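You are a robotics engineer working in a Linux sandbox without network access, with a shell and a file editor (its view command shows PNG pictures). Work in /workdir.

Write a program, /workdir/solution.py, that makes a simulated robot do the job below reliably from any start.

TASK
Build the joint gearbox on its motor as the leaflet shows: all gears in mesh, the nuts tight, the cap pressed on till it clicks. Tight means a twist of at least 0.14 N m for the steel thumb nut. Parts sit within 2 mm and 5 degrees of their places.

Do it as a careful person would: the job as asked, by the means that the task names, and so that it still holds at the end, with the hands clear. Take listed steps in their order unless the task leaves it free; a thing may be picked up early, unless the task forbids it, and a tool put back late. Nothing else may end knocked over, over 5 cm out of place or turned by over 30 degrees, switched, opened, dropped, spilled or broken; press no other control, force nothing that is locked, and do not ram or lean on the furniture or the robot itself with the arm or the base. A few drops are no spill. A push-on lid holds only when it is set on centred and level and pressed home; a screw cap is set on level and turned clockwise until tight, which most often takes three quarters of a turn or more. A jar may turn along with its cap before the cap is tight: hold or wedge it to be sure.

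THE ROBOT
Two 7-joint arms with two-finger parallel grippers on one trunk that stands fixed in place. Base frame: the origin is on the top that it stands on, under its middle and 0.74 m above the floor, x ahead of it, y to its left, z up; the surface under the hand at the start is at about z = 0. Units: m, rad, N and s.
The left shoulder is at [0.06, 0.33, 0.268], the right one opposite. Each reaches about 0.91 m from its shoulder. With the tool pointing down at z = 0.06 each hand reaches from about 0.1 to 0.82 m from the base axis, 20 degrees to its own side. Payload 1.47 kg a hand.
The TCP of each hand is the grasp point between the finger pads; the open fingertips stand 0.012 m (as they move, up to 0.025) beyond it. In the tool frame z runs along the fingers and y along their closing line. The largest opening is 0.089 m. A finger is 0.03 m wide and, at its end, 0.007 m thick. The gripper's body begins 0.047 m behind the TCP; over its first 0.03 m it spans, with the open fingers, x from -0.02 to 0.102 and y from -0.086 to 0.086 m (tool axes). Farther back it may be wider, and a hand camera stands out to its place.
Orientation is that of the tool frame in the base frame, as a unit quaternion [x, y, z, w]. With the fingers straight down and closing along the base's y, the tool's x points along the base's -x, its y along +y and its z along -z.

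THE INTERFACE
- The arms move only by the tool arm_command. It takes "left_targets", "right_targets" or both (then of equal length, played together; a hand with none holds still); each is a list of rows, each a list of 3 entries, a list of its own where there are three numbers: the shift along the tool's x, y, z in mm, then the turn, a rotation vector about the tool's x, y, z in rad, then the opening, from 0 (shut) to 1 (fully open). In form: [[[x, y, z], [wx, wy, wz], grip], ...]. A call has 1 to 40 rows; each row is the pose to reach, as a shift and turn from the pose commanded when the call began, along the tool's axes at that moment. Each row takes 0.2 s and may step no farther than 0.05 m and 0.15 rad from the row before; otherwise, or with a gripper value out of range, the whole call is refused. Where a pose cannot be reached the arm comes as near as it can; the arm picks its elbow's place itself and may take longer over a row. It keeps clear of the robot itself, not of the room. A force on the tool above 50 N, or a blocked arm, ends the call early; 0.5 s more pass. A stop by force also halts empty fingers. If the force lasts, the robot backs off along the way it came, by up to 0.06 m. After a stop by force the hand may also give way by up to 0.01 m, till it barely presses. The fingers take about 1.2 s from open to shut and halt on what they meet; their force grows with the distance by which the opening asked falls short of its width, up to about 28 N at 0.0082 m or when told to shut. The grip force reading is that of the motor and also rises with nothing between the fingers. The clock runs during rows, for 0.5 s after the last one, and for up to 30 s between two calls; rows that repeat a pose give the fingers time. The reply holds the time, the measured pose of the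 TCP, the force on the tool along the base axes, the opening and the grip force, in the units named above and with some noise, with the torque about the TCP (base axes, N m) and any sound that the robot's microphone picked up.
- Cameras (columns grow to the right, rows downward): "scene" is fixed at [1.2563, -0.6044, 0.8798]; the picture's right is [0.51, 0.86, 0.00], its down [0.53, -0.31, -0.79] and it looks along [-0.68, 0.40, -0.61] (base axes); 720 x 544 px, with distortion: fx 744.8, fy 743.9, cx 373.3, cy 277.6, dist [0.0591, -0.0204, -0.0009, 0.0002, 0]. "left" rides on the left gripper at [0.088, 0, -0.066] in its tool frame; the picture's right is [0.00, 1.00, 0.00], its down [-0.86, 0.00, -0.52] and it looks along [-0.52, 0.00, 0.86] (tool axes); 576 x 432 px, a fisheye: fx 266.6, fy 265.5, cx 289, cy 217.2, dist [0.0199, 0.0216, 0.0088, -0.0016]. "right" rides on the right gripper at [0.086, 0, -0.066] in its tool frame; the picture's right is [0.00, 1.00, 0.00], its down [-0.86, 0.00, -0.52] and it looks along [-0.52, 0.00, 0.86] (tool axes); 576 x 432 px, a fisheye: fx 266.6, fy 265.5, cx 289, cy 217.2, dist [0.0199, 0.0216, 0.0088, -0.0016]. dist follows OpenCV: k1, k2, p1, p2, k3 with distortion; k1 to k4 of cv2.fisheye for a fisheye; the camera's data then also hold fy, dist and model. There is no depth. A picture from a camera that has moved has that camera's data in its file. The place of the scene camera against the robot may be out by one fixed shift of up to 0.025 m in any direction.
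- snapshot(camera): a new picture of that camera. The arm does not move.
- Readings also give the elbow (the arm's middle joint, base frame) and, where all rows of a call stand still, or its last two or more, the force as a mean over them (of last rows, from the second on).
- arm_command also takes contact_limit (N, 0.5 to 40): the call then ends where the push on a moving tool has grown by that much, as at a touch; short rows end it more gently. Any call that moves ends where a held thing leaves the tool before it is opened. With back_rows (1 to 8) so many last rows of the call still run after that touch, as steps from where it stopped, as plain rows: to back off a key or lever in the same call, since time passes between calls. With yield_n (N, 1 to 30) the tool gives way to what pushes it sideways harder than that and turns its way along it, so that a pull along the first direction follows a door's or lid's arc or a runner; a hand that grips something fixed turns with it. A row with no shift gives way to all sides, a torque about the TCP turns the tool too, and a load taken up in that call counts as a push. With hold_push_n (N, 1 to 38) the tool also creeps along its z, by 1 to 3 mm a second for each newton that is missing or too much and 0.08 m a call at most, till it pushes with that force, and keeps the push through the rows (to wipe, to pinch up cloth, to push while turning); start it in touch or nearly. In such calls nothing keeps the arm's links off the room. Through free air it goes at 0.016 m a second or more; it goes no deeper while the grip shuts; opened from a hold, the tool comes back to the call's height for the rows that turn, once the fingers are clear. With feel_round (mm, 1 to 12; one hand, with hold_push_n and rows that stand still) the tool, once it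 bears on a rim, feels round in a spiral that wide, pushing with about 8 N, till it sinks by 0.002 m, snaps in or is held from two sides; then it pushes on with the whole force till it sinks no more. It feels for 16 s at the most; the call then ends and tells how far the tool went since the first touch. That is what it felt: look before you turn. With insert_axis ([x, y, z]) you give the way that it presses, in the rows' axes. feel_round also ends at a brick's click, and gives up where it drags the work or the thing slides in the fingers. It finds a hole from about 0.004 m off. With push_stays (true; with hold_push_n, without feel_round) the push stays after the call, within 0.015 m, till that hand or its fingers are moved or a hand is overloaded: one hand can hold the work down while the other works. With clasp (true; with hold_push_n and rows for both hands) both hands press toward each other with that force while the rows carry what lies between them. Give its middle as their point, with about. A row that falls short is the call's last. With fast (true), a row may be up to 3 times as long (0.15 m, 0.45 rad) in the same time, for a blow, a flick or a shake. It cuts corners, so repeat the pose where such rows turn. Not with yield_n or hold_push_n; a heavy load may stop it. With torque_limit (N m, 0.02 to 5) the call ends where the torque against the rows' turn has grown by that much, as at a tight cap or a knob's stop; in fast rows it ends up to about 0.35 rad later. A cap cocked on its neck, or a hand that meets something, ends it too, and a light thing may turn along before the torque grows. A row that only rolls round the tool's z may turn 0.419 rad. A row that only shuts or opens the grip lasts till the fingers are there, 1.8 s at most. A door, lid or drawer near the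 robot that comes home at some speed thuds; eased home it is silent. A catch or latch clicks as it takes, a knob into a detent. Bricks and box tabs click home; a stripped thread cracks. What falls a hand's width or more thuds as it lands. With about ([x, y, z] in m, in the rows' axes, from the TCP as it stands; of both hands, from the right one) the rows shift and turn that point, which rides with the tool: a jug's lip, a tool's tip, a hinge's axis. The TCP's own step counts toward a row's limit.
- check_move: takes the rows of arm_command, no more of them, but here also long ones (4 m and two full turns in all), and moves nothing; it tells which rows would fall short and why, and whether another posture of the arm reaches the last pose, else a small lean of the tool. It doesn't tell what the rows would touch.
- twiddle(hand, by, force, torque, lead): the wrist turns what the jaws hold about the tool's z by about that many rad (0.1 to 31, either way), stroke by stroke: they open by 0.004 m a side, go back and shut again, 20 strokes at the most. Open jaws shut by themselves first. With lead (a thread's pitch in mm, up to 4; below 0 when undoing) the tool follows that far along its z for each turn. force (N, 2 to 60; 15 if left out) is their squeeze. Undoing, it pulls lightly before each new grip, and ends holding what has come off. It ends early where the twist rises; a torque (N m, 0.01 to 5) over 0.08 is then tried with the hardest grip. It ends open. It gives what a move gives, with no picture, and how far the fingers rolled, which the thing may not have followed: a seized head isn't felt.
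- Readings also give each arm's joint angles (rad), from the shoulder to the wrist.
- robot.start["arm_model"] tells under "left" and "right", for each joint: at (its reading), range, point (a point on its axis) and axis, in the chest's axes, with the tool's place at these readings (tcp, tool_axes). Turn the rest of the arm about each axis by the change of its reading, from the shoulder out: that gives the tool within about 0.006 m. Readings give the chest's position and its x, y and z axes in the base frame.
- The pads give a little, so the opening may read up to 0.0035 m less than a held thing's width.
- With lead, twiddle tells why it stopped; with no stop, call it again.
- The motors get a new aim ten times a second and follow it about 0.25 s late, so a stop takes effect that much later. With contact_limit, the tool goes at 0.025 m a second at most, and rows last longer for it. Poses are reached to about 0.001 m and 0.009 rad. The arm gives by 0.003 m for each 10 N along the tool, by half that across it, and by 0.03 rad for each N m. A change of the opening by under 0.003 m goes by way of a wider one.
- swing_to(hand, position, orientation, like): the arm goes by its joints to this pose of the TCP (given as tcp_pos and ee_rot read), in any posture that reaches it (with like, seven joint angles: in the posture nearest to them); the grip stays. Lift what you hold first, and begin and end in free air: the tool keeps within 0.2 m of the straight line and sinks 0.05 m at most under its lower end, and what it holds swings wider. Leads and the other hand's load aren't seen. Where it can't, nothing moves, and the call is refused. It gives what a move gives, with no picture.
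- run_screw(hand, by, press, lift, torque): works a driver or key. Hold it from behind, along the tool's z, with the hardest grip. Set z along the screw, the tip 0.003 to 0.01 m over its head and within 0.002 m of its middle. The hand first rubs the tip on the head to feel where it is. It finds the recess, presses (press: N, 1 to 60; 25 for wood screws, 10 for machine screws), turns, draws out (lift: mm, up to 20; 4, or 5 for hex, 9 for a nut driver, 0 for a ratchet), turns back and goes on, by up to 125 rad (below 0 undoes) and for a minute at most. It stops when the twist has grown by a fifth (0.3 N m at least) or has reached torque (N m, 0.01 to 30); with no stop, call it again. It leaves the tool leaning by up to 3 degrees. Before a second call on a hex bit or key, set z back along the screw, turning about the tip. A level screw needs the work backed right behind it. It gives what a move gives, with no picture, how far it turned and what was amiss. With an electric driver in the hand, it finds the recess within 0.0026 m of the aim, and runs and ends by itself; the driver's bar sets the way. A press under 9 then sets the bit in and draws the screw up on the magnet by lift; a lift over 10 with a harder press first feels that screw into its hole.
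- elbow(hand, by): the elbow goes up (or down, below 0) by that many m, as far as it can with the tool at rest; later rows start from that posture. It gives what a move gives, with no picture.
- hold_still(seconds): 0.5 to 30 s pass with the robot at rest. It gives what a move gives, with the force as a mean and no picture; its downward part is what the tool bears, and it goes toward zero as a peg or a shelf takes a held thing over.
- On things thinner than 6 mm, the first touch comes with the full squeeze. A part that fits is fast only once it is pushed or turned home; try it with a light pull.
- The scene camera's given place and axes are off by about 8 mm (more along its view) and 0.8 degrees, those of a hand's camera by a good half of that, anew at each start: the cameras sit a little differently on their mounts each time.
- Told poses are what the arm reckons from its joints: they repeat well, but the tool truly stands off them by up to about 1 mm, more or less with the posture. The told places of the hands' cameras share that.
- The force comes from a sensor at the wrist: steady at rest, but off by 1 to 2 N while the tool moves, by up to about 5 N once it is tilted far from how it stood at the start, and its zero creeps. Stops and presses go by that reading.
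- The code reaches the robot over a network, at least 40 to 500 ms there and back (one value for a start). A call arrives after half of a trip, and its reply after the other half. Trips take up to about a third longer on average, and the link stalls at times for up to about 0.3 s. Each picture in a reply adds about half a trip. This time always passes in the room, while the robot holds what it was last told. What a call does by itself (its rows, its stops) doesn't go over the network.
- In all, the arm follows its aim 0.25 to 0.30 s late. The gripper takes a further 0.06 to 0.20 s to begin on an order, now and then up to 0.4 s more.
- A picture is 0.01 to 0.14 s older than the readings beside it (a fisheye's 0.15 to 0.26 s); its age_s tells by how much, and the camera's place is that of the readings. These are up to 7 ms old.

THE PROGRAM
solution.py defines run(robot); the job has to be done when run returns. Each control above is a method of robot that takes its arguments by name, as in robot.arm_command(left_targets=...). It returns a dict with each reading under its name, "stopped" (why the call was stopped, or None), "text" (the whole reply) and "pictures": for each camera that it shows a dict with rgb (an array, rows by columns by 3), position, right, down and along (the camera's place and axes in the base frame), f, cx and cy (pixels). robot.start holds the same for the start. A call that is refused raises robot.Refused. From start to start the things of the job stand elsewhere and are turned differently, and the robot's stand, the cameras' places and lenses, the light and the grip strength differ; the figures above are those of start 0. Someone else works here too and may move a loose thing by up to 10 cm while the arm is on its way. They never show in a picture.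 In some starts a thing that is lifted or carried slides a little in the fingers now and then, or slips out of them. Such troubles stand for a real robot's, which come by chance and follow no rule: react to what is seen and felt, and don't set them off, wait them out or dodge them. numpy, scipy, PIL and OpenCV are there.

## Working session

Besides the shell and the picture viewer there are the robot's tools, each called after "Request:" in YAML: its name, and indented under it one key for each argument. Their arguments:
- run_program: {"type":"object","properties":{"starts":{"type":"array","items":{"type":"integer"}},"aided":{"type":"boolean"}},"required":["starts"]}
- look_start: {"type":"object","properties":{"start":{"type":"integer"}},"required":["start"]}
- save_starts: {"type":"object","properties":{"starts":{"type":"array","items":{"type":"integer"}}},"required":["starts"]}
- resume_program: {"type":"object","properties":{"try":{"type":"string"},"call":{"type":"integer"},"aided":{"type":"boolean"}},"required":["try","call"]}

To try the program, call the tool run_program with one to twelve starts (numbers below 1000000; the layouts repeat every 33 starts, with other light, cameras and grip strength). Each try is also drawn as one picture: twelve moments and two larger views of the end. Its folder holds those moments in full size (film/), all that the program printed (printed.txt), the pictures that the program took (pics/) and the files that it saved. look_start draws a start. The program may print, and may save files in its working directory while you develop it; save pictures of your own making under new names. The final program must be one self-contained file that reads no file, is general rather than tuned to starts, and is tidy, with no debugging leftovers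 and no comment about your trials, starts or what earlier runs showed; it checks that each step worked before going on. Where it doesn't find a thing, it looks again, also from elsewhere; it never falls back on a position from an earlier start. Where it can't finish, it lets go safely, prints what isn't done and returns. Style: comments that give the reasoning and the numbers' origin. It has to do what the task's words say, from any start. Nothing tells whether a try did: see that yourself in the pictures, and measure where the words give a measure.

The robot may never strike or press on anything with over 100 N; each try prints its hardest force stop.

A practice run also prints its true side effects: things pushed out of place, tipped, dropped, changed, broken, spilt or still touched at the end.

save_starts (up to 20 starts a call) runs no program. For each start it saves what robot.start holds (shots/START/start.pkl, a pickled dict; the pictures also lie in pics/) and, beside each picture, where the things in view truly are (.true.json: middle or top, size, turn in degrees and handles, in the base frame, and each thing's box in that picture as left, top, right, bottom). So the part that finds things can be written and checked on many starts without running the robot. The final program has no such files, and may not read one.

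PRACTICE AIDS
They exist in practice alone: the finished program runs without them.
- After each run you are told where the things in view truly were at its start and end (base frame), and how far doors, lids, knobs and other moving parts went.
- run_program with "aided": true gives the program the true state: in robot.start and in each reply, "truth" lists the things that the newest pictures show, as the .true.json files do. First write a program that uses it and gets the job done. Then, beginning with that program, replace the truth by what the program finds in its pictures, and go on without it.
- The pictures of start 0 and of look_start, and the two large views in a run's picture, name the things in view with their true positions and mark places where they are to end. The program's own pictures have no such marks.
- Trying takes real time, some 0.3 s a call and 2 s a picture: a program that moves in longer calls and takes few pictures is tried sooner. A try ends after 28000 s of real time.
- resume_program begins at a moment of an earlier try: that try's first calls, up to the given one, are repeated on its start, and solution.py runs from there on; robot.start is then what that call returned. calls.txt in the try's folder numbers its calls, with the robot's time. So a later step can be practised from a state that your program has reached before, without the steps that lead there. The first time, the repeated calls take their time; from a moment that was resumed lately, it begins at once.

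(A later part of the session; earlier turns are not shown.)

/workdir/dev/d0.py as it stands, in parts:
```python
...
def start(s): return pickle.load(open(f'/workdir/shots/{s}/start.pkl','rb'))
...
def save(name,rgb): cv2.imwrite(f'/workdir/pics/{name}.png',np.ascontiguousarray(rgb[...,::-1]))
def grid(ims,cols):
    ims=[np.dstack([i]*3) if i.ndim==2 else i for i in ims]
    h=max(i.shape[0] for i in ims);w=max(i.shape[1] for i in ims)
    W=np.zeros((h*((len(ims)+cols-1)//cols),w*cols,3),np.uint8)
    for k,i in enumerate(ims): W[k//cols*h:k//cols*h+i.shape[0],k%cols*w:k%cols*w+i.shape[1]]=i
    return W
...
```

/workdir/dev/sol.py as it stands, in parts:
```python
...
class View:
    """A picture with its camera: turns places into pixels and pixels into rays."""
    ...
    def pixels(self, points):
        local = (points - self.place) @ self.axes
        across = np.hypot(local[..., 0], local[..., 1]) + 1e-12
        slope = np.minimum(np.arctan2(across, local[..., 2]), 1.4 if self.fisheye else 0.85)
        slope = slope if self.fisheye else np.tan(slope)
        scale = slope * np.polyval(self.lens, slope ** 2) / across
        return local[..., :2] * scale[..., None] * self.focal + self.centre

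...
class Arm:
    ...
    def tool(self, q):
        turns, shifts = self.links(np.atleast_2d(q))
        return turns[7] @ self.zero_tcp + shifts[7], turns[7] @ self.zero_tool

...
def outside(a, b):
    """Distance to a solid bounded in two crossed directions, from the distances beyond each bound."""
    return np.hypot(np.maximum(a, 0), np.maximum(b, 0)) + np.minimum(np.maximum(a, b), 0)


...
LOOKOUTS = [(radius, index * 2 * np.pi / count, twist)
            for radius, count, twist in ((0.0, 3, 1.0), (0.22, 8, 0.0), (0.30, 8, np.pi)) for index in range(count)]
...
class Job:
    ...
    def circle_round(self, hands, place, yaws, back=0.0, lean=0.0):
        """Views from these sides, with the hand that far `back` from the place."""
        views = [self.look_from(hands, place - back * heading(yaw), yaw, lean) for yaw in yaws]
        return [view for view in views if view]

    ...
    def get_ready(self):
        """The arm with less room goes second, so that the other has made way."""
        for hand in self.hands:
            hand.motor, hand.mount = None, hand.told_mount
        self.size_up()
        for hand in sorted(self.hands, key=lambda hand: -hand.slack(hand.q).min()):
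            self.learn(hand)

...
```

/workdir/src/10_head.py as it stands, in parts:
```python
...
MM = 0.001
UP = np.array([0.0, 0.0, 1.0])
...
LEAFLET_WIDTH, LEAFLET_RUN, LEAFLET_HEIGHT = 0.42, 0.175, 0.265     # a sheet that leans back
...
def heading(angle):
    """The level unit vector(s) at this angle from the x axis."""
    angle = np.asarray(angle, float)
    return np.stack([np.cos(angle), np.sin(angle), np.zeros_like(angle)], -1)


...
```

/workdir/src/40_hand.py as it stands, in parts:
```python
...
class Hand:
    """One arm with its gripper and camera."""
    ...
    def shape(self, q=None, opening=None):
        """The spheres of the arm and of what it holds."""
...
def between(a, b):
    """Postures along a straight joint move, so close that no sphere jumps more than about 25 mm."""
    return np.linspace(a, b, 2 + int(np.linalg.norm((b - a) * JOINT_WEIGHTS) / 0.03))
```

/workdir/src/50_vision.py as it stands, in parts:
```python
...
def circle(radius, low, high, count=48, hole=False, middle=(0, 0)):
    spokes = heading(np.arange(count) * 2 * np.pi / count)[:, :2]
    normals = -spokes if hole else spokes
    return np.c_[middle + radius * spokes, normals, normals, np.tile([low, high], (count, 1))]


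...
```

View /workdir/dev/leafdiff.png

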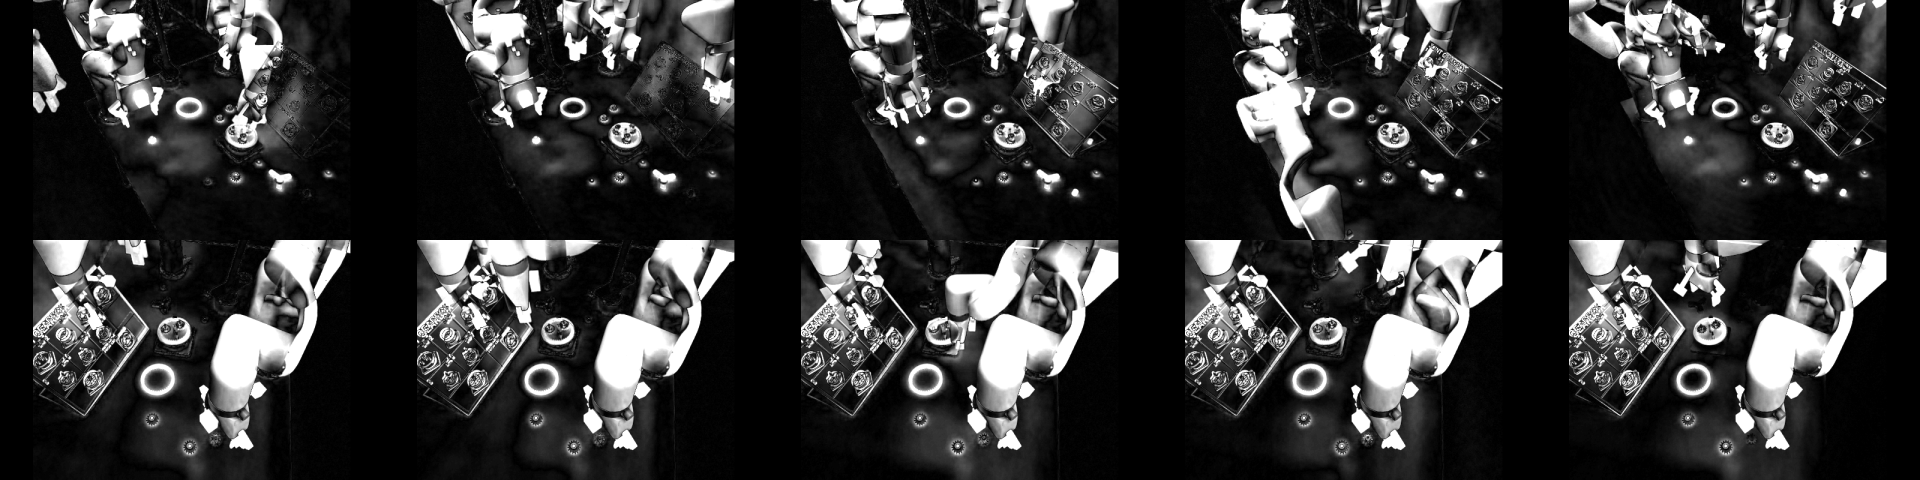

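```bash
cd /workdir; cat dev/mk.sh dev/final.sh; cat dev/log.py; ls dev | head -80; cat dev/fake.py | head -120
```

```text
#!/bin/bash
# mk.sh [extra dev files...]: builds solution.py from the sections
cd /workdir; cat src/[0-9]*.py "$@" > solution.py; cp solution.py dev/sol.py
#!/bin/bash
# final.sh: builds the clean solution.py
cd /workdir; cat src/[0-9]*.py | grep -v -E '^\s*(if reach: )?note\(' > solution.py


# ---- development only ----
import pickle, time, traceback
LOG = []; STATE = {"t": 0, "job": None, "last": {}}
np.set_printoptions(precision=1, suppress=True, linewidth=200)
def note(*a):
    if a[0] == "TROUBLE":
        j = STATE["job"]; r = j.room
        STATE.setdefault("troubles", []).append(dict(t=STATE["t"], pic=len(LOG), last=STATE["last"], motor=r.motor and vars(r.motor), leaflet=r.leaflet, wall=r.wall, doubt=r.doubt,
            parts=[(p.kind.name, p.pose, p.trust) for p in r.parts], trace=traceback.format_exc()))
    with open("notes.txt", "a") as f: print("t%.0f" % STATE["t"], *[("%.2f" % x if isinstance(x, (float, np.floating)) else x) for x in a], file=f)
class Spy:
    def __init__(s, robot): s.r = robot; s.start = robot.start; s.Refused = robot.Refused
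    def __getattr__(s, name):
        def f(**k):
            o = getattr(s.r, name)(**k)
            if "t" in o: STATE["t"] = o["t"]; STATE["last"] = {a: b for a, b in o.items() if a not in ("pictures", "truth")}
            if (o.get("stopped") and "changed by as much" not in o["stopped"]) or o.get("heard") or any("reach," in a for a in o): note("   <", name, (o.get("stopped") or "")[:80], o.get("heard", ""), [b[:100] for a, b in o.items() if "reach," in a] or "")
            if name == "snapshot":
                p = dict(o["pictures"][k["camera"]]); p["rgb"] = cv2.imencode(".png", p["rgb"])[1]
                job = STATE["job"]; h = [h for h in job.hands if h.side == k["camera"]]; h = h[0] if h else None
                held = h and h.held and (h.held.kind.name, h.held.place.copy(), h.held.axes.copy())
                LOG.append(dict(cam=k["camera"], pic=p, last=STATE["last"], truth=o.get("truth"), mount=h and h.mount.copy(), held=held,
                                who=[fr.name for fr in traceback.extract_stack()[-5:-1]]))
                for t in o.get("truth") or []:
                    if "leaflet" not in t["name"] and t["tilt"] > 3 and (t["name"], t["tilt"]) not in STATE.setdefault("tilts", set()):
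                        STATE["tilts"].add((t["name"], t["tilt"])); note("   TILTED", len(LOG) - 1, t["name"], t["centre"], t["tilt"])
            return o
        return f
_run, _init = run, Job.__init__
def _init2(self, robot): _init(self, robot); STATE["job"] = self
Job.__init__ = _init2
def run(robot):
    t0 = time.time()
    try: _run(Spy(robot))
    finally:
        pickle.dump(dict(start={k: v for k, v in robot.start.items() if k != "pictures"}, startpics=robot.start["pictures"], log=LOG, troubles=STATE.get('troubles')), open("log.pkl", "wb"))
        note("END built", len(STATE["job"].built), "real %.0f s" % (time.time() - t0), "pics", len(LOG))
arm0.py
arm1.py
arm2.py
ba.py
base0.py
c1.py
c2.py
c3.py
cases.py
d0.py
f2.py
f3.py
fake.py
final.sh
final_v1.py
g1.py
g10.py
g11.py
g12.py
g13.py
g14.py
g15.py
g16.py
g2.py
g3.py
g4.py
g5.py
g6.py
g7.py
g8.py
g9.py
inj.sh
layouts.py
leafdiff.png
lib0.py
log.pkl
log.py
m1.py
m2.py
meas.py
mk.sh
mont.py
mount0.npy
q1.py
q10.py
q11.py
q12.py
q13.py
q14.py
q15.py
q16.py
q2.py
q3.py
q4.py
q5.py
q6.py
q7.py
q8.py
q9.py
r1.py
r2.py
r3.py
s1.py
sol.py
src_v1
src_v2
src_v3
src_v4
t1.py
t2.py
t3.py
t4.py
t5.py
t5h.py
t6.py
t7.py
t8.py
v1.py
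v3.py
v4.py
"""kinematic stand-in for the robot: tests the planning only"""
import sys; from d0 import *
import sol
LOG=[]
def note(*a): LOG.append(' '.join(str(np.round(x,1)) if isinstance(x,(np.ndarray,float)) else str(x) for x in a))
sol.note=note
class Sim:
    class Refused(Exception): pass
    def __init__(s,d):
        s.start=d; s.arm={h:Arm(h,d) for h in SIDES}; s.q={h:np.array(d[h+'_joint angles']) for h in SIDES}; s.w={h:.0888 for h in SIDES}; s.n={'swing':0,'rows':0,'look':0}; s.path=[]; s.sweep=0
    def reply(s,**k):
        o=dict(stopped=None,text="",t=0.,**k)
        for h in SIDES:
            (p,),(R,)=s.arm[h].tool(s.q[h]); o.update({h+'_tcp_pos':p,h+'_ee_rot':Rotation.from_matrix(R).as_quat(),h+'_joint angles':s.q[h],h+'_grip_width':s.w[h]})
        return o
    def swing_to(s,hand,position,orientation,like):
        s.path.append((hand,s.q[hand].copy(),np.array(like),dict(s.q))); s.sweep+=np.abs(np.array(like)-s.q[hand]).max(); s.q[hand]=np.array(like); s.n['swing']+=1; return s.reply()
    def arm_command(s,left_targets=None,right_targets=None,**k):
        h,rows=('left',left_targets) if left_targets else ('right',right_targets); (p,),(R,)=s.arm[h].tool(s.q[h]); d,w,g=rows[-1]
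        P=p+R@np.array(d)*MM
        if k.get('contact_limit')==24: P=p
        q=s.q[h][None]
        for d_,w_,_ in rows[:-1]:
            if not k: q,ok=s.arm[h].solve((p+R@np.array(d_)*MM)[None],(R@turn(w_))[None],q)
        q,ok=s.arm[h].solve(P[None],(R@turn(w))[None],q)
        if not ok[0]: LOG.append(f'LINE not ok {h} {q.round(2)}')
        s.q[h]=q[0]; s.w[h]=g*FULL_OPENING if g>0 else s.width; s.n['rows']+=len(rows); return s.reply(heard='snap')
    def check_move(s,**k): return {'text':'ok'}
    def hold_still(s,seconds): return s.reply()
    def twiddle(s,**k): o=s.reply(); o['stopped']='torque asked'; return o
def trial(st):
    LOG.clear(); d=start(st); T=truth(st); r=Sim(d); tr=Room(); trueroom(tr,T)
    def look(h): r.n['look']+=1; return True
    Hand.look=look
    sol.calibrate=lambda v,t,m:(t,Motor(tr.motor.middle,tr.motor.square),0.); sol.find_stud=lambda v,m:tr.motor.stud
    sol.spot=lambda v,room,missing=None:None; sol.measure=lambda v,p,s:(replace(p),1.); sol.refit=lambda v,p,w,s:(p,1.); sol.locate=lambda v,p,x:(p,1.); sol.track_motor=lambda v,m:(m,1.); sol.identify=None; sol.inspect=lambda v,k,s:(Part(k,s,.03),1.)
    def size_up(j):
        j.room.motor,j.room.leaflet,j.room.wall,j.room.doubt,j.room.parts=tr.motor,tr.leaflet,tr.wall,.02,list(tr.parts)
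        for p in tr.parts: p.trust=2.
    Job.size_up=size_up
    def set_room(j,v,m,doubt): j.room.motor=m; j.room.doubt=doubt
    Job.set_room=set_room
    if not hasattr(Job,'_inst'): Job._inst=Job.install
    def inst(j,k): r.kind=k; j._inst(k); r.job=j
    Job.install=inst
    if not hasattr(Job,'_close'): Job._close=Job.close_on
    def close(j,p,g): r.width=g.width; j._close(p,g)
    Job.close_on=close
    n={k:sum(p.kind is k for p in tr.parts) for k in COUNTS}; sol.COUNTS.update({k:(3 if k in(PLANET,NUT) else 1) for k in COUNTS})
    t0=time.time()
    try: sol.run(r)
    except Trouble as e: LOG.append(f'FATAL {e}')
    leans=[l.split()[1] for l in LOG if l.startswith('style') and l.split()[1]!='0']
    rooms=[l.split()[-1] for l in LOG if l.startswith('fit room')]
    print(st,'seen',sum(n.values()),'built',len(r.job.built) if hasattr(r,'job') else 0,r.n,'sweep %.0f'%r.sweep,'%.0fs'%(time.time()-t0),''.join(l.split()[1][0] for l in LOG if l.startswith('measured')),leans,'rooms',rooms[1::2],*sorted(set(l for l in LOG if l.split()[0] in('TROUBLE','FATAL','LINE'))),flush=True)
    return r
if __name__=='__main__':
    for st in map(int,sys.argv[1:]): trial(st)
```

```bash
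cd /workdir; cat > dev/leaf.py <<'E'


# ---- development only ----
import pickle
np.set_printoptions(precision=3, suppress=True, linewidth=200)
def note(*a): pass
def leaf_gap(room, points):
    z = points[..., 2]
    foot, back = room.leaflet
    along, behind = (points - foot) @ np.cross(UP, back), (points - foot) @ back
    face = (z * LEAFLET_RUN - behind * LEAFLET_HEIGHT) / np.hypot(LEAFLET_RUN, LEAFLET_HEIGHT)
    profile = np.max([face, z - LEAFLET_HEIGHT, -behind, behind - LEAFLET_RUN - 0.02], 0)
    return outside(profile, np.abs(along) - LEAFLET_WIDTH / 2)
def run(robot):
    job = Job(robot); job.get_ready(); REC = []
    def truth():
        t = robot.snapshot(camera="scene").get("truth") or []
        t = [x for x in t if "leaflet" in x["name"]]
        return t[0] if t else None
    last = [truth()]
    print("leaflet", last[0], job.room.leaflet)
    _swing = Hand.swing
    def swing(h, q):
        a = h.q.copy(); t0 = h.time
        _swing(h, q)
        qs = between(a, h.q); c, r, l = h.shape(qs); g = leaf_gap(job.room, c) - r
        i, j = np.unravel_index(g.argmin(), g.shape)
        rec = dict(side=h.side, a=a, b=h.q.copy(), goal=q, dt=h.time - t0, moved=False)
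        if g.min() < 0.09:
            t = truth()
            moved = t is not None and last[0] is not None and (np.abs(np.subtract(t["centre"], last[0]["centre"])).max() > 0.0012)
            rec.update(moved=moved, truth=t)
            print("MOVED" if moved else "swing", h.side, "t%.0f" % h.time, "gap %.0f at %d/%d link %d sphere %d" % (g.min() / MM, i, len(qs), l[j], j), c[i, j], "tcp", h.arm.tool(a)[0][0], h.place, t and t["centre"])
            if t: last[0] = t
        REC.append(rec)
    Hand.swing = swing
    Hand.look = lambda h: True
    for sweep in range(2):
        for radius, angle, twist in LOOKOUTS:
            angle += sweep * np.pi / 12
            job.circle_round(job.hands, job.room.motor.middle + radius * heading(angle) + UP * 0.25, [angle + twist])
    pickle.dump(dict(rec=REC, leaflet=job.room.leaflet, motor=vars(job.room.motor), wall=job.room.wall, start={k: v for k, v in robot.start.items() if k != "pictures"}), open("leaf.pkl", "wb"))
E
dev/mk.sh dev/leaf.py; python -c "import solution"
```

```text
(no output)
```

Request:
run_program:
  starts: [1019,1005,59,1014]
  aided: true

```text
start 1019: the program ran to its end; ended at 219 s after 118 calls; force stops 0; side effects: none; picture: runs/038_start1019/film.png
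truly, at the start (base frame, m): ring gear middle [0.224, -0.023, 0.009], turned 154.0 degrees; planet gear middle [0.368, 0.052, 0.012], turned -34.0 degrees; planet gear middle [0.646, -0.089, 0.012], turned -124.0 degrees; planet gear middle [0.339, 0.131, 0.012], turned 54.0 degrees; sun gear middle [0.309, -0.261, 0.012], turned 15.0 degrees; carrier plate middle [0.746, 0.043, 0.017], turned -20.0 degrees; steel thumb nut middle [0.646, 0.027, 0.007], turned 41.0 degrees; steel thumb nut middle [0.824, 0.206, 0.007], turned 121.0 degrees; steel thumb nut middle [0.602, -0.184, 0.007], turned 171.0 degrees; shaft cap middle [0.835, 0.076, 0.011], turned -37.0 degrees; joint motor middle [0.53, 0.03, 0.047], turned 0.0 degrees; gearbox leaflet middle [0.522, 0.31, 0.133], turned -7.0 degrees
truly, at the end (base frame, m): ring gear middle [0.224, -0.023, 0.009], turned 154.0 degrees; planet gear middle [0.368, 0.052, 0.012], turned -34.0 degrees; planet gear middle [0.646, -0.089, 0.012], turned -124.0 degrees; planet gear middle [0.339, 0.131, 0.012], turned 54.0 degrees; sun gear middle [0.309, -0.261, 0.012], turned 15.0 degrees; carrier plate middle [0.746, 0.043, 0.017], turned -20.0 degrees; steel thumb nut middle [0.646, 0.027, 0.007], turned 41.0 degrees; steel thumb nut middle [0.824, 0.206, 0.007], turned 121.0 degrees; steel thumb nut middle [0.602, -0.184, 0.007], turned 171.0 degrees; shaft cap middle [0.835, 0.076, 0.011], turned -37.0 degrees; round wooden block middle [0.743, 0.037, 0.007], turned -122.0 degrees; joint motor middle [0.53, 0.03, 0.047], turned 0.0 degrees; gearbox leaflet middle [0.522, 0.312, 0.133], turned -7.0 degrees
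leaflet {'name': 'gearbox leaflet', 'centre': [0.522, 0.31, 0.133], 'size': [0.42, 0.193, 0.265], 'yaw': -7.0, 'tilt': 0, 'foot_top_z': [0.0, 0.265]} (array([0.514, 0.215, 0.   ]), array([0.121, 0.993, 0.   ]))
swing left t97 gap 85 at 32/33 link 8 sphere 66 [0.577 0.261 0.241] tcp [0.686 0.185 0.25 ] [0.53  0.249 0.25 ] [0.522, 0.31, 0.133]
swing left t100 gap 81 at 5/17 link 8 sphere 66 [0.563 0.308 0.302] tcp [0.53 0.25 0.25] [0.48 0.33 0.44] [0.522, 0.31, 0.133]
swing left t121 gap 51 at 29/30 link 8 sphere 70 [0.677 0.29  0.241] tcp [0.496 0.303 0.436] [0.703 0.247 0.249] [0.522, 0.31, 0.133]
swing left t124 gap 41 at 6/19 link 7 sphere 47 [0.736 0.331 0.328] tcp [0.703 0.248 0.25 ] [0.63  0.292 0.265] [0.522, 0.31, 0.133]
MOVED left t125 gap 20 at 18/19 link 8 sphere 58 [0.578 0.34  0.242] tcp [0.63  0.292 0.265] [0.53  0.329 0.251] [0.522, 0.312, 0.133]
swing left t128 gap 20 at 0/18 link 8 sphere 58 [0.578 0.34  0.242] tcp [0.53  0.329 0.251] [0.48 0.33 0.44] [0.522, 0.312, 0.133]
swing right t131 gap 90 at 30/31 link 8 sphere 58 [0.344 0.283 0.241] tcp [ 0.686 -0.125  0.249] [0.319 0.241 0.25 ] [0.522, 0.312, 0.133]
swing right t134 gap 90 at 0/21 link 8 sphere 58 [0.344 0.283 0.241] tcp [0.318 0.241 0.25 ] [0.279 0.145 0.272] [0.522, 0.312, 0.133]
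swing left t174 gap 88 at 15/16 link 8 sphere 54 [0.605 0.253 0.241] tcp [0.668 0.114 0.251] [0.641 0.22  0.25 ] [0.522, 0.312, 0.133]
swing left t176 gap 87 at 28/29 link 8 sphere 66 [0.517 0.266 0.241] tcp [0.641 0.22  0.25 ] [0.474 0.242 0.25 ] [0.522, 0.312, 0.133]
swing left t178 gap 86 at 5/21 link 8 sphere 66 [0.52  0.299 0.289] tcp [0.474 0.242 0.25 ] [0.48  0.331 0.44 ] [0.522, 0.312, 0.133]
swing left t193 gap 26 at 25/26 link 8 sphere 70 [0.645 0.323 0.241] tcp [0.48  0.331 0.439] [0.681 0.289 0.25 ] [0.522, 0.312, 0.133]
swing left t195 gap 26 at 0/21 link 8 sphere 70 [0.645 0.323 0.241] tcp [0.681 0.289 0.25 ] [0.577 0.306 0.273] [0.522, 0.312, 0.133]
swing left t197 gap 26 at 20/21 link 8 sphere 58 [0.496 0.342 0.241] tcp [0.577 0.306 0.273] [0.454 0.319 0.25 ] [0.522, 0.312, 0.133]
swing left t201 gap 26 at 0/24 link 8 sphere 58 [0.496 0.342 0.241] tcp [0.453 0.319 0.25 ] [0.48  0.331 0.44 ] [0.522, 0.312, 0.133]

start 1005: the program ran to its end; ended at 283 s after 144 calls; force stops 0; side effects: none; picture: runs/038_start1005/film.png
truly, at the start (base frame, m): ring gear middle [0.435, 0.145, 0.009], turned -46.0 degrees; planet gear middle [0.48, 0.416, 0.012], turned 163.0 degrees; planet gear middle [0.179, 0.225, 0.012], turned -7.0 degrees; planet gear middle [0.53, 0.267, 0.012], turned -141.0 degrees; sun gear middle [0.398, 0.443, 0.012], turned 44.0 degrees; carrier plate middle [0.234, -0.158, 0.017], turned -134.0 degrees; steel thumb nut middle [0.127, 0.014, 0.007], turned 110.0 degrees; steel thumb nut middle [0.027, -0.101, 0.007], turned 86.0 degrees; steel thumb nut middle [0.164, -0.248, 0.007], turned 172.0 degrees; shaft cap middle [0.228, -0.059, 0.011], turned 79.0 degrees; gearbox leaflet middle [0.571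, -0.063, 0.133], turned -151.0 degrees; joint motor middle [0.283, 0.028, 0.047], turned -135.0 degrees; round wooden block middle [0.229, -0.154, 0.007], turned 124.0 degrees
truly, at the end (base frame, m): ring gear middle [0.435, 0.145, 0.009], turned -46.0 degrees; planet gear middle [0.48, 0.416, 0.012], turned 163.0 degrees; planet gear middle [0.179, 0.225, 0.012], turned -7.0 degrees; planet gear middle [0.53, 0.267, 0.012], turned -141.0 degrees; sun gear middle [0.398, 0.443, 0.012], turned 44.0 degrees; carrier plate middle [0.234, -0.158, 0.017], turned -134.0 degrees; steel thumb nut middle [0.127, 0.014, 0.007], turned 110.0 degrees; steel thumb nut middle [0.027, -0.101, 0.007], turned 86.0 degrees; steel thumb nut middle [0.164, -0.248, 0.007], turned 172.0 degrees; shaft cap middle [0.228, -0.059, 0.011], turned 79.0 degrees; gearbox leaflet middle [0.575, -0.07, 0.133], turned -150.0 degrees; joint motor middle [0.283, 0.028, 0.047], turned -135.0 degrees; round wooden block middle [0.229, -0.154, 0.007], turned 124.0 degrees
 t139 gap 35 at 3/4 link 8 sphere 66 [ 0.412 -0.169  0.24 ] tcp [ 0.437 -0.129  0.277] [ 0.438 -0.128  0.249] [0.571, -0.063, 0.133]
swing right t143 gap 35 at 0/22 link 8 sphere 66 [ 0.412 -0.169  0.24 ] tcp [ 0.437 -0.127  0.249] [ 0.33  -0.258  0.44 ] None
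swing left t146 gap 75 at 32/33 link 8 sphere 58 [ 0.594 -0.019  0.243] tcp [0.466 0.222 0.44 ] [0.582 0.029 0.251] [0.571, -0.063, 0.133]
swing left t148 gap 75 at 0/30 link 8 sphere 58 [ 0.594 -0.019  0.243] tcp [0.582 0.029 0.251] [0.495 0.242 0.251] [0.571, -0.063, 0.133]
swing right t177 gap 52 at 12/23 link 7 sphere 47 [ 0.365 -0.24   0.32 ] tcp [ 0.283 -0.271  0.25 ] [ 0.283 -0.272  0.25 ] [0.571, -0.063, 0.133]
swing right t180 gap 71 at 0/35 link 8 sphere 76 [ 0.343 -0.271  0.29 ] tcp [ 0.283 -0.271  0.251] [ 0.225 -0.425  0.46 ] None
MOVED left t187 gap 13 at 27/28 link 8 sphere 70 [ 0.518 -0.143  0.241] tcp [ 0.259 -0.051  0.43 ] [ 0.47  -0.153  0.25 ] [0.575, -0.07, 0.133]
swing left t189 gap 13 at 0/23 link 8 sphere 70 [ 0.518 -0.143  0.241] tcp [ 0.469 -0.153  0.25 ] [ 0.382 -0.074  0.28 ] [0.575, -0.07, 0.133]
swing right t223 gap 32 at 15/20 link 8 sphere 54 [ 0.395 -0.227  0.293] tcp [ 0.33  -0.334  0.378] [ 0.34  -0.184  0.281] [0.575, -0.07, 0.133]
swing right t224 gap 34 at 3/4 link 8 sphere 54 [ 0.389 -0.183  0.241] tcp [ 0.34  -0.184  0.281] [ 0.34  -0.184  0.25 ] [0.575, -0.07, 0.133]
swing right t227 gap 34 at 0/26 link 8 sphere 54 [ 0.389 -0.183  0.241] tcp [ 0.34  -0.184  0.25 ] [ 0.473 -0.082  0.25 ] [0.575, -0.07, 0.133]
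swing right t229 gap 46 at 0/4 link 8 sphere 66 [ 0.459 -0.13   0.241] tcp [ 0.473 -0.082  0.25 ] [ 0.475 -0.087  0.28 ] [0.575, -0.07, 0.133]
swing right t233 gap 32 at 7/16 link 8 sphere 54 [ 0.524 -0.166  0.301] tcp [ 0.475 -0.087  0.28 ] [ 0.466 -0.222  0.34 ] [0.575, -0.07, 0.133]
swing right t256 gap 62 at 0/22 link 8 sphere 54 [ 0.467 -0.271  0.331] tcp [ 0.466 -0.222  0.34 ] [ 0.257 -0.131  0.439] None
swing right t272 gap 46 at 21/22 link 8 sphere 66 [ 0.408 -0.256  0.311] tcp [ 0.257 -0.131  0.339] [ 0.359 -0.263  0.32 ] [0.575, -0.07, 0.133]
swing right t274 gap 8 at 6/7 link 8 sphere 72 [ 0.412 -0.258  0.264] tcp [ 0.359 -0.263  0.32 ] [ 0.36  -0.262  0.25 ] [0.575, -0.07, 0.133]
swing right t277 gap 8 at 0/33 link 8 sphere 72 [ 0.412 -0.258  0.264] tcp [ 0.36  -0.261  0.25 ] [ 0.225 -0.424  0.46 ] None
swing left t282 gap 21 at 41/42 link 8 sphere 58 [ 0.5   -0.141  0.24 ] tcp [ 0.166 -0.025  0.358] [ 0.513 -0.094  0.25 ] [0.575, -0.07, 0.133]

start 59: the program ran to its end; ended at 251 s after 115 calls; force stops 0; side effects: none; picture: runs/038_start59/film.png
truly, at the start (base frame, m): ring gear middle [0.359, 0.391, 0.009], turned -172.0 degrees; planet gear middle [0.159, 0.332, 0.012], turned 31.0 degrees; planet gear middle [0.187, 0.204, 0.012], turned -26.0 degrees; planet gear middle [0.203, 0.11, 0.012], turned 88.0 degrees; sun gear middle [0.202, 0.466, 0.012], turned -58.0 degrees; carrier plate middle [0.333, -0.054, 0.017], turned -74.0 degrees; steel thumb nut middle [0.113, 0.118, 0.007], turned 168.0 degrees; steel thumb nut middle [0.424, 0.041, 0.007], turned -22.0 degrees; steel thumb nut middle [0.205, -0.2, 0.007], turned 32.0 degrees; shaft cap middle [0.269, 0.046, 0.011], turned 151.0 degrees; gearbox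 leaflet middle [0.608, 0.117, 0.133], turned -85.0 degrees; joint motor middle [0.33, 0.17, 0.047], turned -90.0 degrees; round wooden block middle [0.326, -0.056, 0.007], turned -176.0 degrees
truly, at the end (base frame, m): ring gear middle [0.359, 0.391, 0.009], turned -172.0 degrees; planet gear middle [0.159, 0.332, 0.012], turned 31.0 degrees; planet gear middle [0.187, 0.204, 0.012], turned -26.0 degrees; planet gear middle [0.203, 0.11, 0.012], turned 88.0 degrees; sun gear middle [0.202, 0.466, 0.012], turned -58.0 degrees; carrier plate middle [0.333, -0.054, 0.017], turned -74.0 degrees; steel thumb nut middle [0.113, 0.118, 0.007], turned 168.0 degrees; steel thumb nut middle [0.424, 0.041, 0.007], turned -22.0 degrees; steel thumb nut middle [0.205, -0.2, 0.007], turned 32.0 degrees; shaft cap middle [0.269, 0.046, 0.011], turned 151.0 degrees; gearbox leaflet middle [0.614, 0.117, 0.133], turned -86.0 degrees; round wooden block middle [0.326, -0.056, 0.007], turned -176.0 degrees; joint motor middle [0.33, 0.17, 0.047], turned -90.0 degrees
leaflet {'name': 'gearbox leaflet', 'centre': [0.608, 0.117, 0.133], 'size': [0.42, 0.193, 0.265], 'yaw': -85.0, 'tilt': 0, 'foot_top_z': [0.0, 0.265]} (array([0.513, 0.113, 0.   ]), array([0.997, 0.078, 0.   ]))
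swing left t106 gap 83 at 41/42 link 8 sphere 54 [0.561 0.218 0.241] tcp [0.33 0.17 0.25] [0.55  0.169 0.25 ] [0.608, 0.117, 0.133]
swing left t110 gap 83 at 0/20 link 8 sphere 54 [0.561 0.218 0.241] tcp [0.55 0.17 0.25] [0.486 0.325 0.249] [0.608, 0.117, 0.133]
MOVED left t138 gap 16 at 33/34 link 8 sphere 70 [0.641 0.216 0.241] tcp [0.466 0.439 0.34 ] [0.63  0.168 0.25 ] [0.614, 0.117, 0.133]
swing left t140 gap 16 at 0/24 link 8 sphere 70 [0.641 0.216 0.241] tcp [0.63  0.168 0.249] [0.542 0.382 0.25 ] [0.614, 0.117, 0.133]
swing left t144 gap 61 at 0/31 link 8 sphere 58 [0.585 0.357 0.242] tcp [0.542 0.383 0.251] [0.331 0.47  0.25 ] None
swing left t162 gap 78 at 22/23 link 8 sphere 70 [ 0.584 -0.016  0.24 ] tcp [ 0.33  -0.13   0.249] [ 0.543 -0.041  0.249] [0.614, 0.117, 0.133]
swing left t164 gap 78 at 0/25 link 8 sphere 70 [ 0.584 -0.016  0.24 ] tcp [ 0.543 -0.042  0.249] [0.447 0.068 0.288] [0.614, 0.117, 0.133]
swing left t185 gap 73 at 19/24 link 8 sphere 66 [0.584 0.264 0.263] tcp [0.424 0.54  0.34 ] [0.543 0.226 0.25 ] [0.614, 0.117, 0.133]
swing left t187 gap 80 at 0/25 link 8 sphere 66 [0.566 0.183 0.241] tcp [0.543 0.226 0.25 ] [0.44 0.36 0.25] [0.614, 0.117, 0.133]
swing left t217 gap 16 at 30/31 link 8 sphere 58 [0.642 0.204 0.24 ] tcp [0.338 0.009 0.33 ] [0.619 0.248 0.25 ] [0.614, 0.117, 0.133]
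swing left t219 gap 16 at 0/26 link 8 sphere 58 [0.642 0.204 0.24 ] tcp [0.619 0.248 0.249] [0.478 0.43  0.25 ] [0.614, 0.117, 0.133]
swing right t250 gap 36 at 20/21 link 7 sphere 47 [ 0.667 -0.025  0.321] tcp [ 0.511 -0.047  0.272] [0.59  0.019 0.251] [0.614, 0.117, 0.133]

start 1014: the program ran to its end; ended at 231 s after 116 calls; force stops 0; side effects: none; picture: runs/038_start1014/film.png
truly, at the start (base frame, m): ring gear middle [0.15, -0.023, 0.009], turned -57.0 degrees; planet gear middle [0.157, -0.183, 0.012], turned 70.0 degrees; planet gear middle [0.558, -0.148, 0.012], turned 74.0 degrees; planet gear middle [0.386, 0.018, 0.012], turned -139.0 degrees; sun gear middle [0.396, -0.114, 0.012], turned -69.0 degrees; carrier plate middle [0.765, 0.058, 0.017], turned -1.0 degrees; steel thumb nut middle [0.724, -0.166, 0.007], turned 27.0 degrees; steel thumb nut middle [0.686, 0.025, 0.007], turned 16.0 degrees; steel thumb nut middle [0.81, -0.049, 0.007], turned -149.0 degrees; shaft cap middle [0.664, -0.112, 0.011], turned -114.0 degrees; joint motor middle [0.53, 0.03, 0.047], turned 0.0 degrees; gearbox leaflet middle [0.592, 0.254, 0.133], turned -6.0 degrees
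truly, at the end (base frame, m): ring gear middle [0.15, -0.023, 0.009], turned -57.0 degrees; planet gear middle [0.157, -0.183, 0.012], turned 70.0 degrees; planet gear middle [0.558, -0.148, 0.012], turned 74.0 degrees; planet gear middle [0.386, 0.018, 0.012], turned -139.0 degrees; sun gear middle [0.396, -0.114, 0.012], turned -69.0 degrees; carrier plate middle [0.765, 0.058, 0.017], turned -1.0 degrees; steel thumb nut middle [0.724, -0.166, 0.007], turned 27.0 degrees; steel thumb nut middle [0.686, 0.025, 0.007], turned 16.0 degrees; steel thumb nut middle [0.81, -0.049, 0.007], turned -149.0 degrees; shaft cap middle [0.664, -0.112, 0.011], turned -114.0 degrees; joint motor middle [0.53, 0.03, 0.047], turned 0.0 degrees; gearbox leaflet middle [0.595, 0.264, 0.133], turned -6.0 degrees; round wooden block middle [0.765, 0.051, 0.007], turned -103.0 degrees
leaflet {'name': 'gearbox leaflet', 'centre': [0.592, 0.254, 0.133], 'size': [0.42, 0.193, 0.265], 'yaw': -6.0, 'tilt': 0, 'foot_top_z': [0.0, 0.265]} (array([0.577, 0.158, 0.   ]), array([0.115, 0.993, 0.   ]))
swing left t110 gap 66 at 13/14 link 8 sphere 54 [0.661 0.226 0.242] tcp [0.677 0.06  0.25 ] [0.687 0.184 0.251] [0.592, 0.254, 0.133]
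swing left t113 gap 45 at 33/34 link 8 sphere 66 [0.579 0.26  0.241] tcp [0.687 0.184 0.251] [0.53  0.249 0.25 ] [0.592, 0.254, 0.133]
swing left t116 gap 41 at 5/17 link 8 sphere 66 [0.564 0.307 0.302] tcp [0.531 0.248 0.25 ] [0.48 0.33 0.44] [0.592, 0.254, 0.133]
swing right t120 gap 89 at 35/36 link 8 sphere 66 [0.4   0.227 0.24 ] tcp [ 0.466 -0.439  0.439] [0.375 0.185 0.249] [0.592, 0.254, 0.133]
swing right t126 gap 89 at 0/30 link 8 sphere 66 [0.4   0.227 0.24 ] tcp [0.374 0.185 0.25 ] [0.311 0.028 0.25 ] [0.592, 0.254, 0.133]
MOVED left t139 gap 14 at 29/30 link 8 sphere 70 [0.678 0.286 0.24 ] tcp [0.498 0.301 0.436] [0.704 0.244 0.249] [0.595, 0.263, 0.133]
swing left t142 gap 14 at 0/33 link 8 sphere 70 [0.678 0.286 0.24 ] tcp [0.703 0.244 0.249] [0.48 0.33 0.44] [0.595, 0.264, 0.133]
swing right t145 gap 55 at 29/31 link 8 sphere 58 [0.361 0.276 0.24 ] tcp [ 0.687 -0.127  0.25 ] [0.318 0.241 0.25 ] [0.595, 0.264, 0.133]
swing right t147 gap 59 at 0/21 link 8 sphere 58 [0.344 0.283 0.24 ] tcp [0.319 0.241 0.249] [0.279 0.143 0.272] [0.595, 0.264, 0.133]
swing left t190 gap 48 at 15/16 link 8 sphere 54 [0.604 0.253 0.24 ] tcp [0.668 0.112 0.25 ] [0.64  0.219 0.25 ] [0.595, 0.264, 0.133]
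swing left t193 gap 47 at 28/29 link 8 sphere 66 [0.517 0.265 0.24 ] tcp [0.64  0.219 0.249] [0.474 0.241 0.25 ] [0.595, 0.264, 0.133]
swing left t196 gap 46 at 5/21 link 8 sphere 66 [0.52  0.297 0.288] tcp [0.474 0.241 0.249] [0.48 0.33 0.44] [0.595, 0.264, 0.133]
swing right t214 gap 32 at 25/26 link 7 sphere 47 [0.388 0.335 0.319] tcp [ 0.683 -0.095  0.25 ] [0.412 0.25  0.25 ] [0.595, 0.264, 0.133]
swing right t216 gap 32 at 0/33 link 7 sphere 47 [0.388 0.335 0.319] tcp [0.411 0.25  0.249] [0.269 0.178 0.321] [0.595, 0.264, 0.133]
```

```bash
cd /workdir; cat src/20_camera.py; grep -n "LEAFLET" src/50_vision.py; sed -n '/^def fit_leaflet/,/^def /p' src/50_vision.py; cat dev/d0.py
```

```text
# ============================================= Pictures =============================================

class View:
    """A picture with its camera: turns places into pixels and pixels into rays."""

    def __init__(self, picture):
        self.rgb = picture["rgb"]
        self.place = np.array(picture["position"], float)
        self.axes = turn(rotvec(np.c_[picture["right"], picture["down"], picture["along"]]))
        self.focal = np.array([picture["f"], picture.get("fy", picture["f"])])
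        self.centre = np.array([picture["cx"], picture["cy"]])
        self.fisheye = picture.get("model") == "fisheye"
        k = np.array(picture.get("dist", np.zeros(5)), float)
        self.lens = np.r_[(k if self.fisheye else k[[0, 1, 4]])[::-1], 1.0]     # p1, p2: under 1 px
        self.told_axes, self.tcp = self.axes, None
        self.hand = self.posture = self.opening = None      # how it was taken, to take it again
        self.grid = np.dstack(np.meshgrid(*map(np.arange, self.rgb.shape[1::-1]))).astype(np.float32)
        off_axis = np.linalg.norm((self.grid - self.centre) / self.focal, axis=-1)
        self.known = off_axis < 1.08        # a fisheye's corners are black beyond that
        self.maps = None

    def mount(self, mount):
        """Puts a hand camera where `mount` has it: its offset from the TCP, then its small turn."""
        self.place = self.tcp + self.told_axes @ mount[:3]
        self.axes = self.told_axes @ turn(mount[3:])

    def pixels(self, points):
        local = (points - self.place) @ self.axes
        across = np.hypot(local[..., 0], local[..., 1]) + 1e-12
        slope = np.minimum(np.arctan2(across, local[..., 2]), 1.4 if self.fisheye else 0.85)
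        slope = slope if self.fisheye else np.tan(slope)
        scale = slope * np.polyval(self.lens, slope ** 2) / across
        return local[..., :2] * scale[..., None] * self.focal + self.centre

    def rays(self, pixels):
        flat = (pixels - self.centre) / self.focal
        slope = bent = np.linalg.norm(flat, axis=-1, keepdims=True) + 1e-12
        for _ in range(8):
            slope = bent / np.polyval(self.lens, slope ** 2)
        slope = slope if self.fisheye else np.arctan(slope)
        return np.concatenate([flat / bent * np.sin(slope), np.cos(slope)], -1) @ self.axes.T

    def on_level(self, pixels, z):
        """Where the pixels' rays come down to height z; far away for those that never do."""
        rays = self.rays(pixels)
        return self.place + rays * ((self.place[2] - z) / np.maximum(-rays[..., 2:], 1e-3))

    def sample(self, image, points):
        """The float image's values at the places; NaN outside the picture."""
        pixels = self.pixels(points)
        count = pixels.size // 2
        table = np.resize(pixels.astype(np.float32), (count // 1024 + 1, 1024, 2))  # remap limits a side
        values = cv2.remap(image, table, None, cv2.INTER_LINEAR, borderValue=(np.nan,) * 4)
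        return values.reshape(-1, *image.shape[2:])[:count].reshape(pixels.shape[:-1] + image.shape[2:])

    def cover(self, corners):
        """The pixels that a convex solid covers. Its edges are walked, as a fisheye bends them."""
        shares = np.linspace(0, 1, 7)[:, None, None, None]
        pixels = self.pixels(corners + shares * (corners[:, None] - corners)).reshape(-1, 2)
        mask = np.zeros(self.known.shape, np.uint8)
        return cv2.fillConvexPoly(mask, cv2.convexHull(pixels.round().astype(np.int32)), 1) > 0

    def covered(self, solids):
        return np.any([self.cover(corners) for corners in solids], 0)

    def hide_spheres(self, centres, radii):
        """Marks what lies behind these spheres as unknown. Every fourth pixel is fine enough."""
        offsets = centres - self.place
        distances = np.linalg.norm(offsets, axis=1)
        limits = np.sqrt(np.maximum(distances ** 2 - radii ** 2, 0))
        hidden = (self.rays(self.grid[2::4, 2::4]) @ offsets.T > limits).any(-1).astype(np.uint8)
        self.known &= cv2.resize(hidden, self.known.shape[::-1], interpolation=cv2.INTER_NEAREST) == 0

    def read_colours(self):
        """Makes maps from 0 to 1 of each kind's colour, NaN where the view is blocked.

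        All colours are log ratios taken against the table's in the same picture, so that light and
        colour cast drop out. Against it (green over red, blue over green, brightness) the parts
        measure: ring (+.32, +.50), carrier (-1.3, -.20), sun (-.43, -.86), planet (-.24, -.10),
        anything grey (-.20, 0), cap (-.08, 0, -1.0)."""
        logs = np.log(cv2.GaussianBlur(self.rgb.astype(np.float32), (0, 0), 0.7) + 8)
        colour = np.dstack([logs[..., 1] - logs[..., 0], logs[..., 2] - logs[..., 1], logs @ LUMA])
        lit = colour[self.known & (colour[..., 2] > np.log(45))][::7]
        lit = lit[np.abs(lit[:, 1] - np.median(lit[:, 1])) < 0.15]
        table = np.percentile(lit[:, 0], 90)            # the table is the greenest large surface
        for _ in range(6):
            table = np.median(lit[np.abs(lit[:, 0] - table) < 0.06, 0])
        table = np.median(lit[np.abs(lit[:, 0] - table) < 0.06], 0)
        # Sheen and shadows vary over the table, so each pixel is compared with the table around it.
        plain = self.known & (np.abs(colour - table) < (0.1, 0.12, 0.9)).all(-1)
        blur = [cv2.GaussianBlur(image[::4, ::4].astype(np.float32), (0, 0), 9)
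                for image in (colour * plain[..., None], plain)]
        around = (blur[0] + 0.01 * table) / (blur[1][..., None] + 0.01)
        green, blue, bright = np.moveaxis(colour - cv2.resize(around, self.known.shape[::-1]), -1, 0)

        def ramp(value, start, end):
            return np.clip((value - start) / (end - start), 0, 1)

        red, gold, not_green = ramp(green, -0.55, -0.95), ramp(blue, -0.2, -0.6), ramp(green, -0.03, -0.17)
        maps = {RING: ramp(blue, 0.1, 0.4), CARRIER: red, SUN: gold * (1 - red),
                PLANET: ramp(green + blue, -0.05, -0.35) * (1 - np.maximum(red, gold)),
                NUT: not_green * (1 - np.maximum(red, gold)) * ramp(bright, -1.1, -0.7),
                CAP: ramp(bright, -0.3, -0.9) * ramp(np.abs(blue), 0.3, 0.15) * ramp(green, -0.6, -0.4),
                "green": green, "blue": blue, "bright": bright, "dark": -bright}
        maps["thing"] = np.maximum(not_green, maps[RING])
        self.maps = {key: np.where(self.known, image, np.nan).astype(np.float32) for key, image in maps.items()}
        return self


124:    half = LEAFLET_WIDTH / 2
125:    sides = [edge((LEAFLET_RUN, half), (0.01, half), 0, 0, 24), edge((0.01, -half), (LEAFLET_RUN, -half), 0, 0, 24)]
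127:        side[:, 6:] = side[:, :1] * LEAFLET_HEIGHT / LEAFLET_RUN
def fit_leaflet(views, motor):
    """The leaflet stands within half a metre of the motor and roughly faces it."""
    pieces = [("thing", leaflet_outline())]
    fits = []
    for angle in motor.square + np.arange(4) * np.pi / 2:
        moves = [np.r_[heading(angle + a), 0, 0, 0] * 0.02 for a in (0, np.pi / 2)] + [SPIN * 0.1]
        pose, quality, share = match(views, pieces, [*motor.middle + 0.19 * heading(angle), angle, 0, 0],
                                     moves, (5, 9, 4), 0.035, 0.006)
        fits.append((quality * share, angle, pose))
    quality, angle, pose = max(fits, key=lambda fit: fit[0])
    return (pose[:3], heading(pose[3])), heading(angle), quality


def edge_marks(view, outline, pose):
import sys,pickle,json,time; sys.path.insert(0,'/workdir/dev')
from sol import *
import sol
np.set_printoptions(precision=3,suppress=True,linewidth=190)
def start(s): return pickle.load(open(f'/workdir/shots/{s}/start.pkl','rb'))
def truth(s):
    out={}
    for c in ('scene','left','right'):
        for t in json.load(open(f'/workdir/shots/{s}/pics/000_{c}.true.json'))['things']: out[(t['name'],tuple(t['centre']))]=t
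    return list(out.values())
def named(T,n): return [t for t in T if n in t['name']]
def save(name,rgb): cv2.imwrite(f'/workdir/pics/{name}.png',np.ascontiguousarray(rgb[...,::-1]))
def grid(ims,cols):
    ims=[np.dstack([i]*3) if i.ndim==2 else i for i in ims]
    h=max(i.shape[0] for i in ims);w=max(i.shape[1] for i in ims)
    W=np.zeros((h*((len(ims)+cols-1)//cols),w*cols,3),np.uint8)
    for k,i in enumerate(ims): W[k//cols*h:k//cols*h+i.shape[0],k%cols*w:k%cols*w+i.shape[1]]=i
    return W
def u8(a): return np.clip(a,0,255).astype(np.uint8)
class Fake:
    class Refused(Exception): pass
    def __init__(s,d): s.start=d
def rig(d):
    room=Room(); r=Fake(d); H=[Hand(r,s,room) for s in SIDES]; H[0].other,H[1].other=H[1],H[0]; return room,H
def startviews(d,H): return [H[0].view(d['pictures']['scene'],False)]+[h.view(d['pictures'][h.side]) for h in H]
def overlay(v,pieces=(),pose=None,sc=1,box=None,gain=1.2,mask=True):
    im=v.rgb.astype(np.float32)*gain
    if mask: im[~v.known]=im[~v.known]*.6+[60,0,60]
    if box is None: box=(0,0,im.shape[1],im.shape[0])
    im=u8(cv2.resize(im[box[1]:box[3],box[0]:box[2]],None,fx=sc,fy=sc,interpolation=cv2.INTER_CUBIC))
    for item in pieces:
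        o=item[1]; p=item[2] if len(item)>2 else pose
        for u in (v.pixels(placed(v,o,np.array([p],float))[0][0])-box[:2]+.5)*sc-.5: cv2.circle(im,(int(round(u[0])),int(round(u[1]))),1,(0,255,0) if sc>1.5 else (255,255,0),-1)
    return im

def logviews(run,s=0,idx=None,mount=None):
    """views of an old experiment log, with a rig of that start"""
    d=start(s); room,H=rig(d); out=[]
    for i,(tag,c,o,last) in enumerate(pickle.load(open(f'/workdir/runs/{run}/log.pkl','rb'))):
        if idx is not None and i not in idx: continue
        for h in H: h.read(last)
        h=H[1] if c=='right' else H[0]
        if mount is not None and c=='right': h.mount=mount(h) if callable(mount) else mount
        v=h.view(o['pictures'][c],c!='scene'); v.tag=tag; v.truth=o.get('truth'); v.toolpose=(h.place,h.axes,h.width); out.append(v)
    return room,H,out
KN={'ring':RING,'planet':PLANET,'sun':SUN,'carrier':CARRIER,'nut':NUT,'cap':CAP}
def trueparts(T):
    out=[]
    for t in T:
        for n,k in KN.items():
            if n in t['name'] and 'block' not in t['name']: out.append(Part(k,np.array(t['centre'][:2]+[t['foot_top_z'][0]]),np.radians(t['yaw']+(90 if k is CARRIER else 0)))); break
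    return out
def trueroom(room,T):
    m=named(T,'motor')[0]; l=named(T,'leaflet')[0]; mc=np.array(m['centre'])*[1,1,0]
    tb=heading(np.radians(l['yaw']+90)); tf=np.array(l['centre'])*[1,1,0]-tb*.0965
    room.motor=Motor(mc,np.radians(m['yaw']),np.radians(m['yaw']+90)); room.leaflet=(tf,tb); tw=heading(room.motor.stud); room.wall=(tw,mc@tw+.45); room.parts=trueparts(T)

def runviews(run,idx=None):
    """views of a logged run (dev/log.py)"""
    D=pickle.load(open(f'/workdir/runs/{run}/log.pkl','rb')); s=int(run.split('start')[1])
    d=dict(D['start']); d['pictures']=D.get('startpics') or start(s%33 if s>36 else s)['pictures']
    room,H=rig(d); out=[]
    for i,e in enumerate(D['log']):
        if idx is not None and i not in idx: continue
        for h in H: h.read(e['last']); h.jaws=0
        c=e['cam']; h=H[1] if c=='right' else H[0]
        if e['mount'] is not None: h.mount=e['mount']
        p=dict(e['pic']); p['rgb']=cv2.imdecode(p['rgb'],1)
        v=h.view(p,c!='scene'); v.i=i; v.truth=e['truth']; v.tool=(h.place,h.axes,h.width); v.who=e['who']; v.cam=c
        v.held=e['held'] and Hold([k for k in COUNTS if k.name==e['held'][0]][0],*e['held'][1:3]); out.append(v)
    return room,H,out
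```

```bash
cd /workdir; sed -n 118,132p src/50_vision.py; dev/mk.sh; cd dev; python - <<'E'
from d0 import *
from PIL import Image
ims=[]
foot=np.array([0.522,0.31,0]); back=heading(np.radians(83)); foot=foot-back*.0965; side=np.cross(UP,back)
for n in ("494_left","527_left","490_left","536_right"):
    p=json.load(open(f"/workdir/runs/037_start1019/pics/{n}.json")); p['rgb']=np.array(Image.open(f"/workdir/runs/037_start1019/pics/{n}.png").convert("RGB"))
    v=View(p); im=cv2.resize(p['rgb'],None,fx=1.5,fy=1.5)
    for run,col in ((0.175,(255,0,0)),(0.146,(0,255,0))):
        t=np.linspace(0,1,40)[:,None]
        pts=np.vstack([foot+s*.21*side+t*(run*back+.265*UP) for s in(-1,1)]+[foot+run*back+.265*UP+(t*2-1)*.21*side, foot+(t*2-1)*.21*side])
        for u in v.pixels(pts)*1.5: cv2.circle(im,(int(u[0]),int(u[1])),1,col,-1)
    ims.append(im)
save('leaf1',grid(ims,2))
E
```

```text
MOTOR_PIECES = [("thing", PLATE_OUTLINE), ("thing", circle(RIM_OUTER, RIM_TOP, RIM_TOP))]
MOTOR_EDGES = np.vstack([piece for _, piece in MOTOR_PIECES])[:, [0, 1, 2, 3, 4, 5, 7, 7]]   # upper ones show best


def leaflet_outline():
    """The leaflet's lower edge and sides; it leans along x from the middle of its lower edge."""
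    half = LEAFLET_WIDTH / 2
    sides = [edge((LEAFLET_RUN, half), (0.01, half), 0, 0, 24), edge((0.01, -half), (LEAFLET_RUN, -half), 0, 0, 24)]
    for side in sides:
        side[:, 6:] = side[:, :1] * LEAFLET_HEIGHT / LEAFLET_RUN
    return np.vstack([edge((0, half), (0, -half), 0, 0, 40)] + sides)


def find_motor(views):
    """The place where all views show something of the motor's size with bare table round it."""
```

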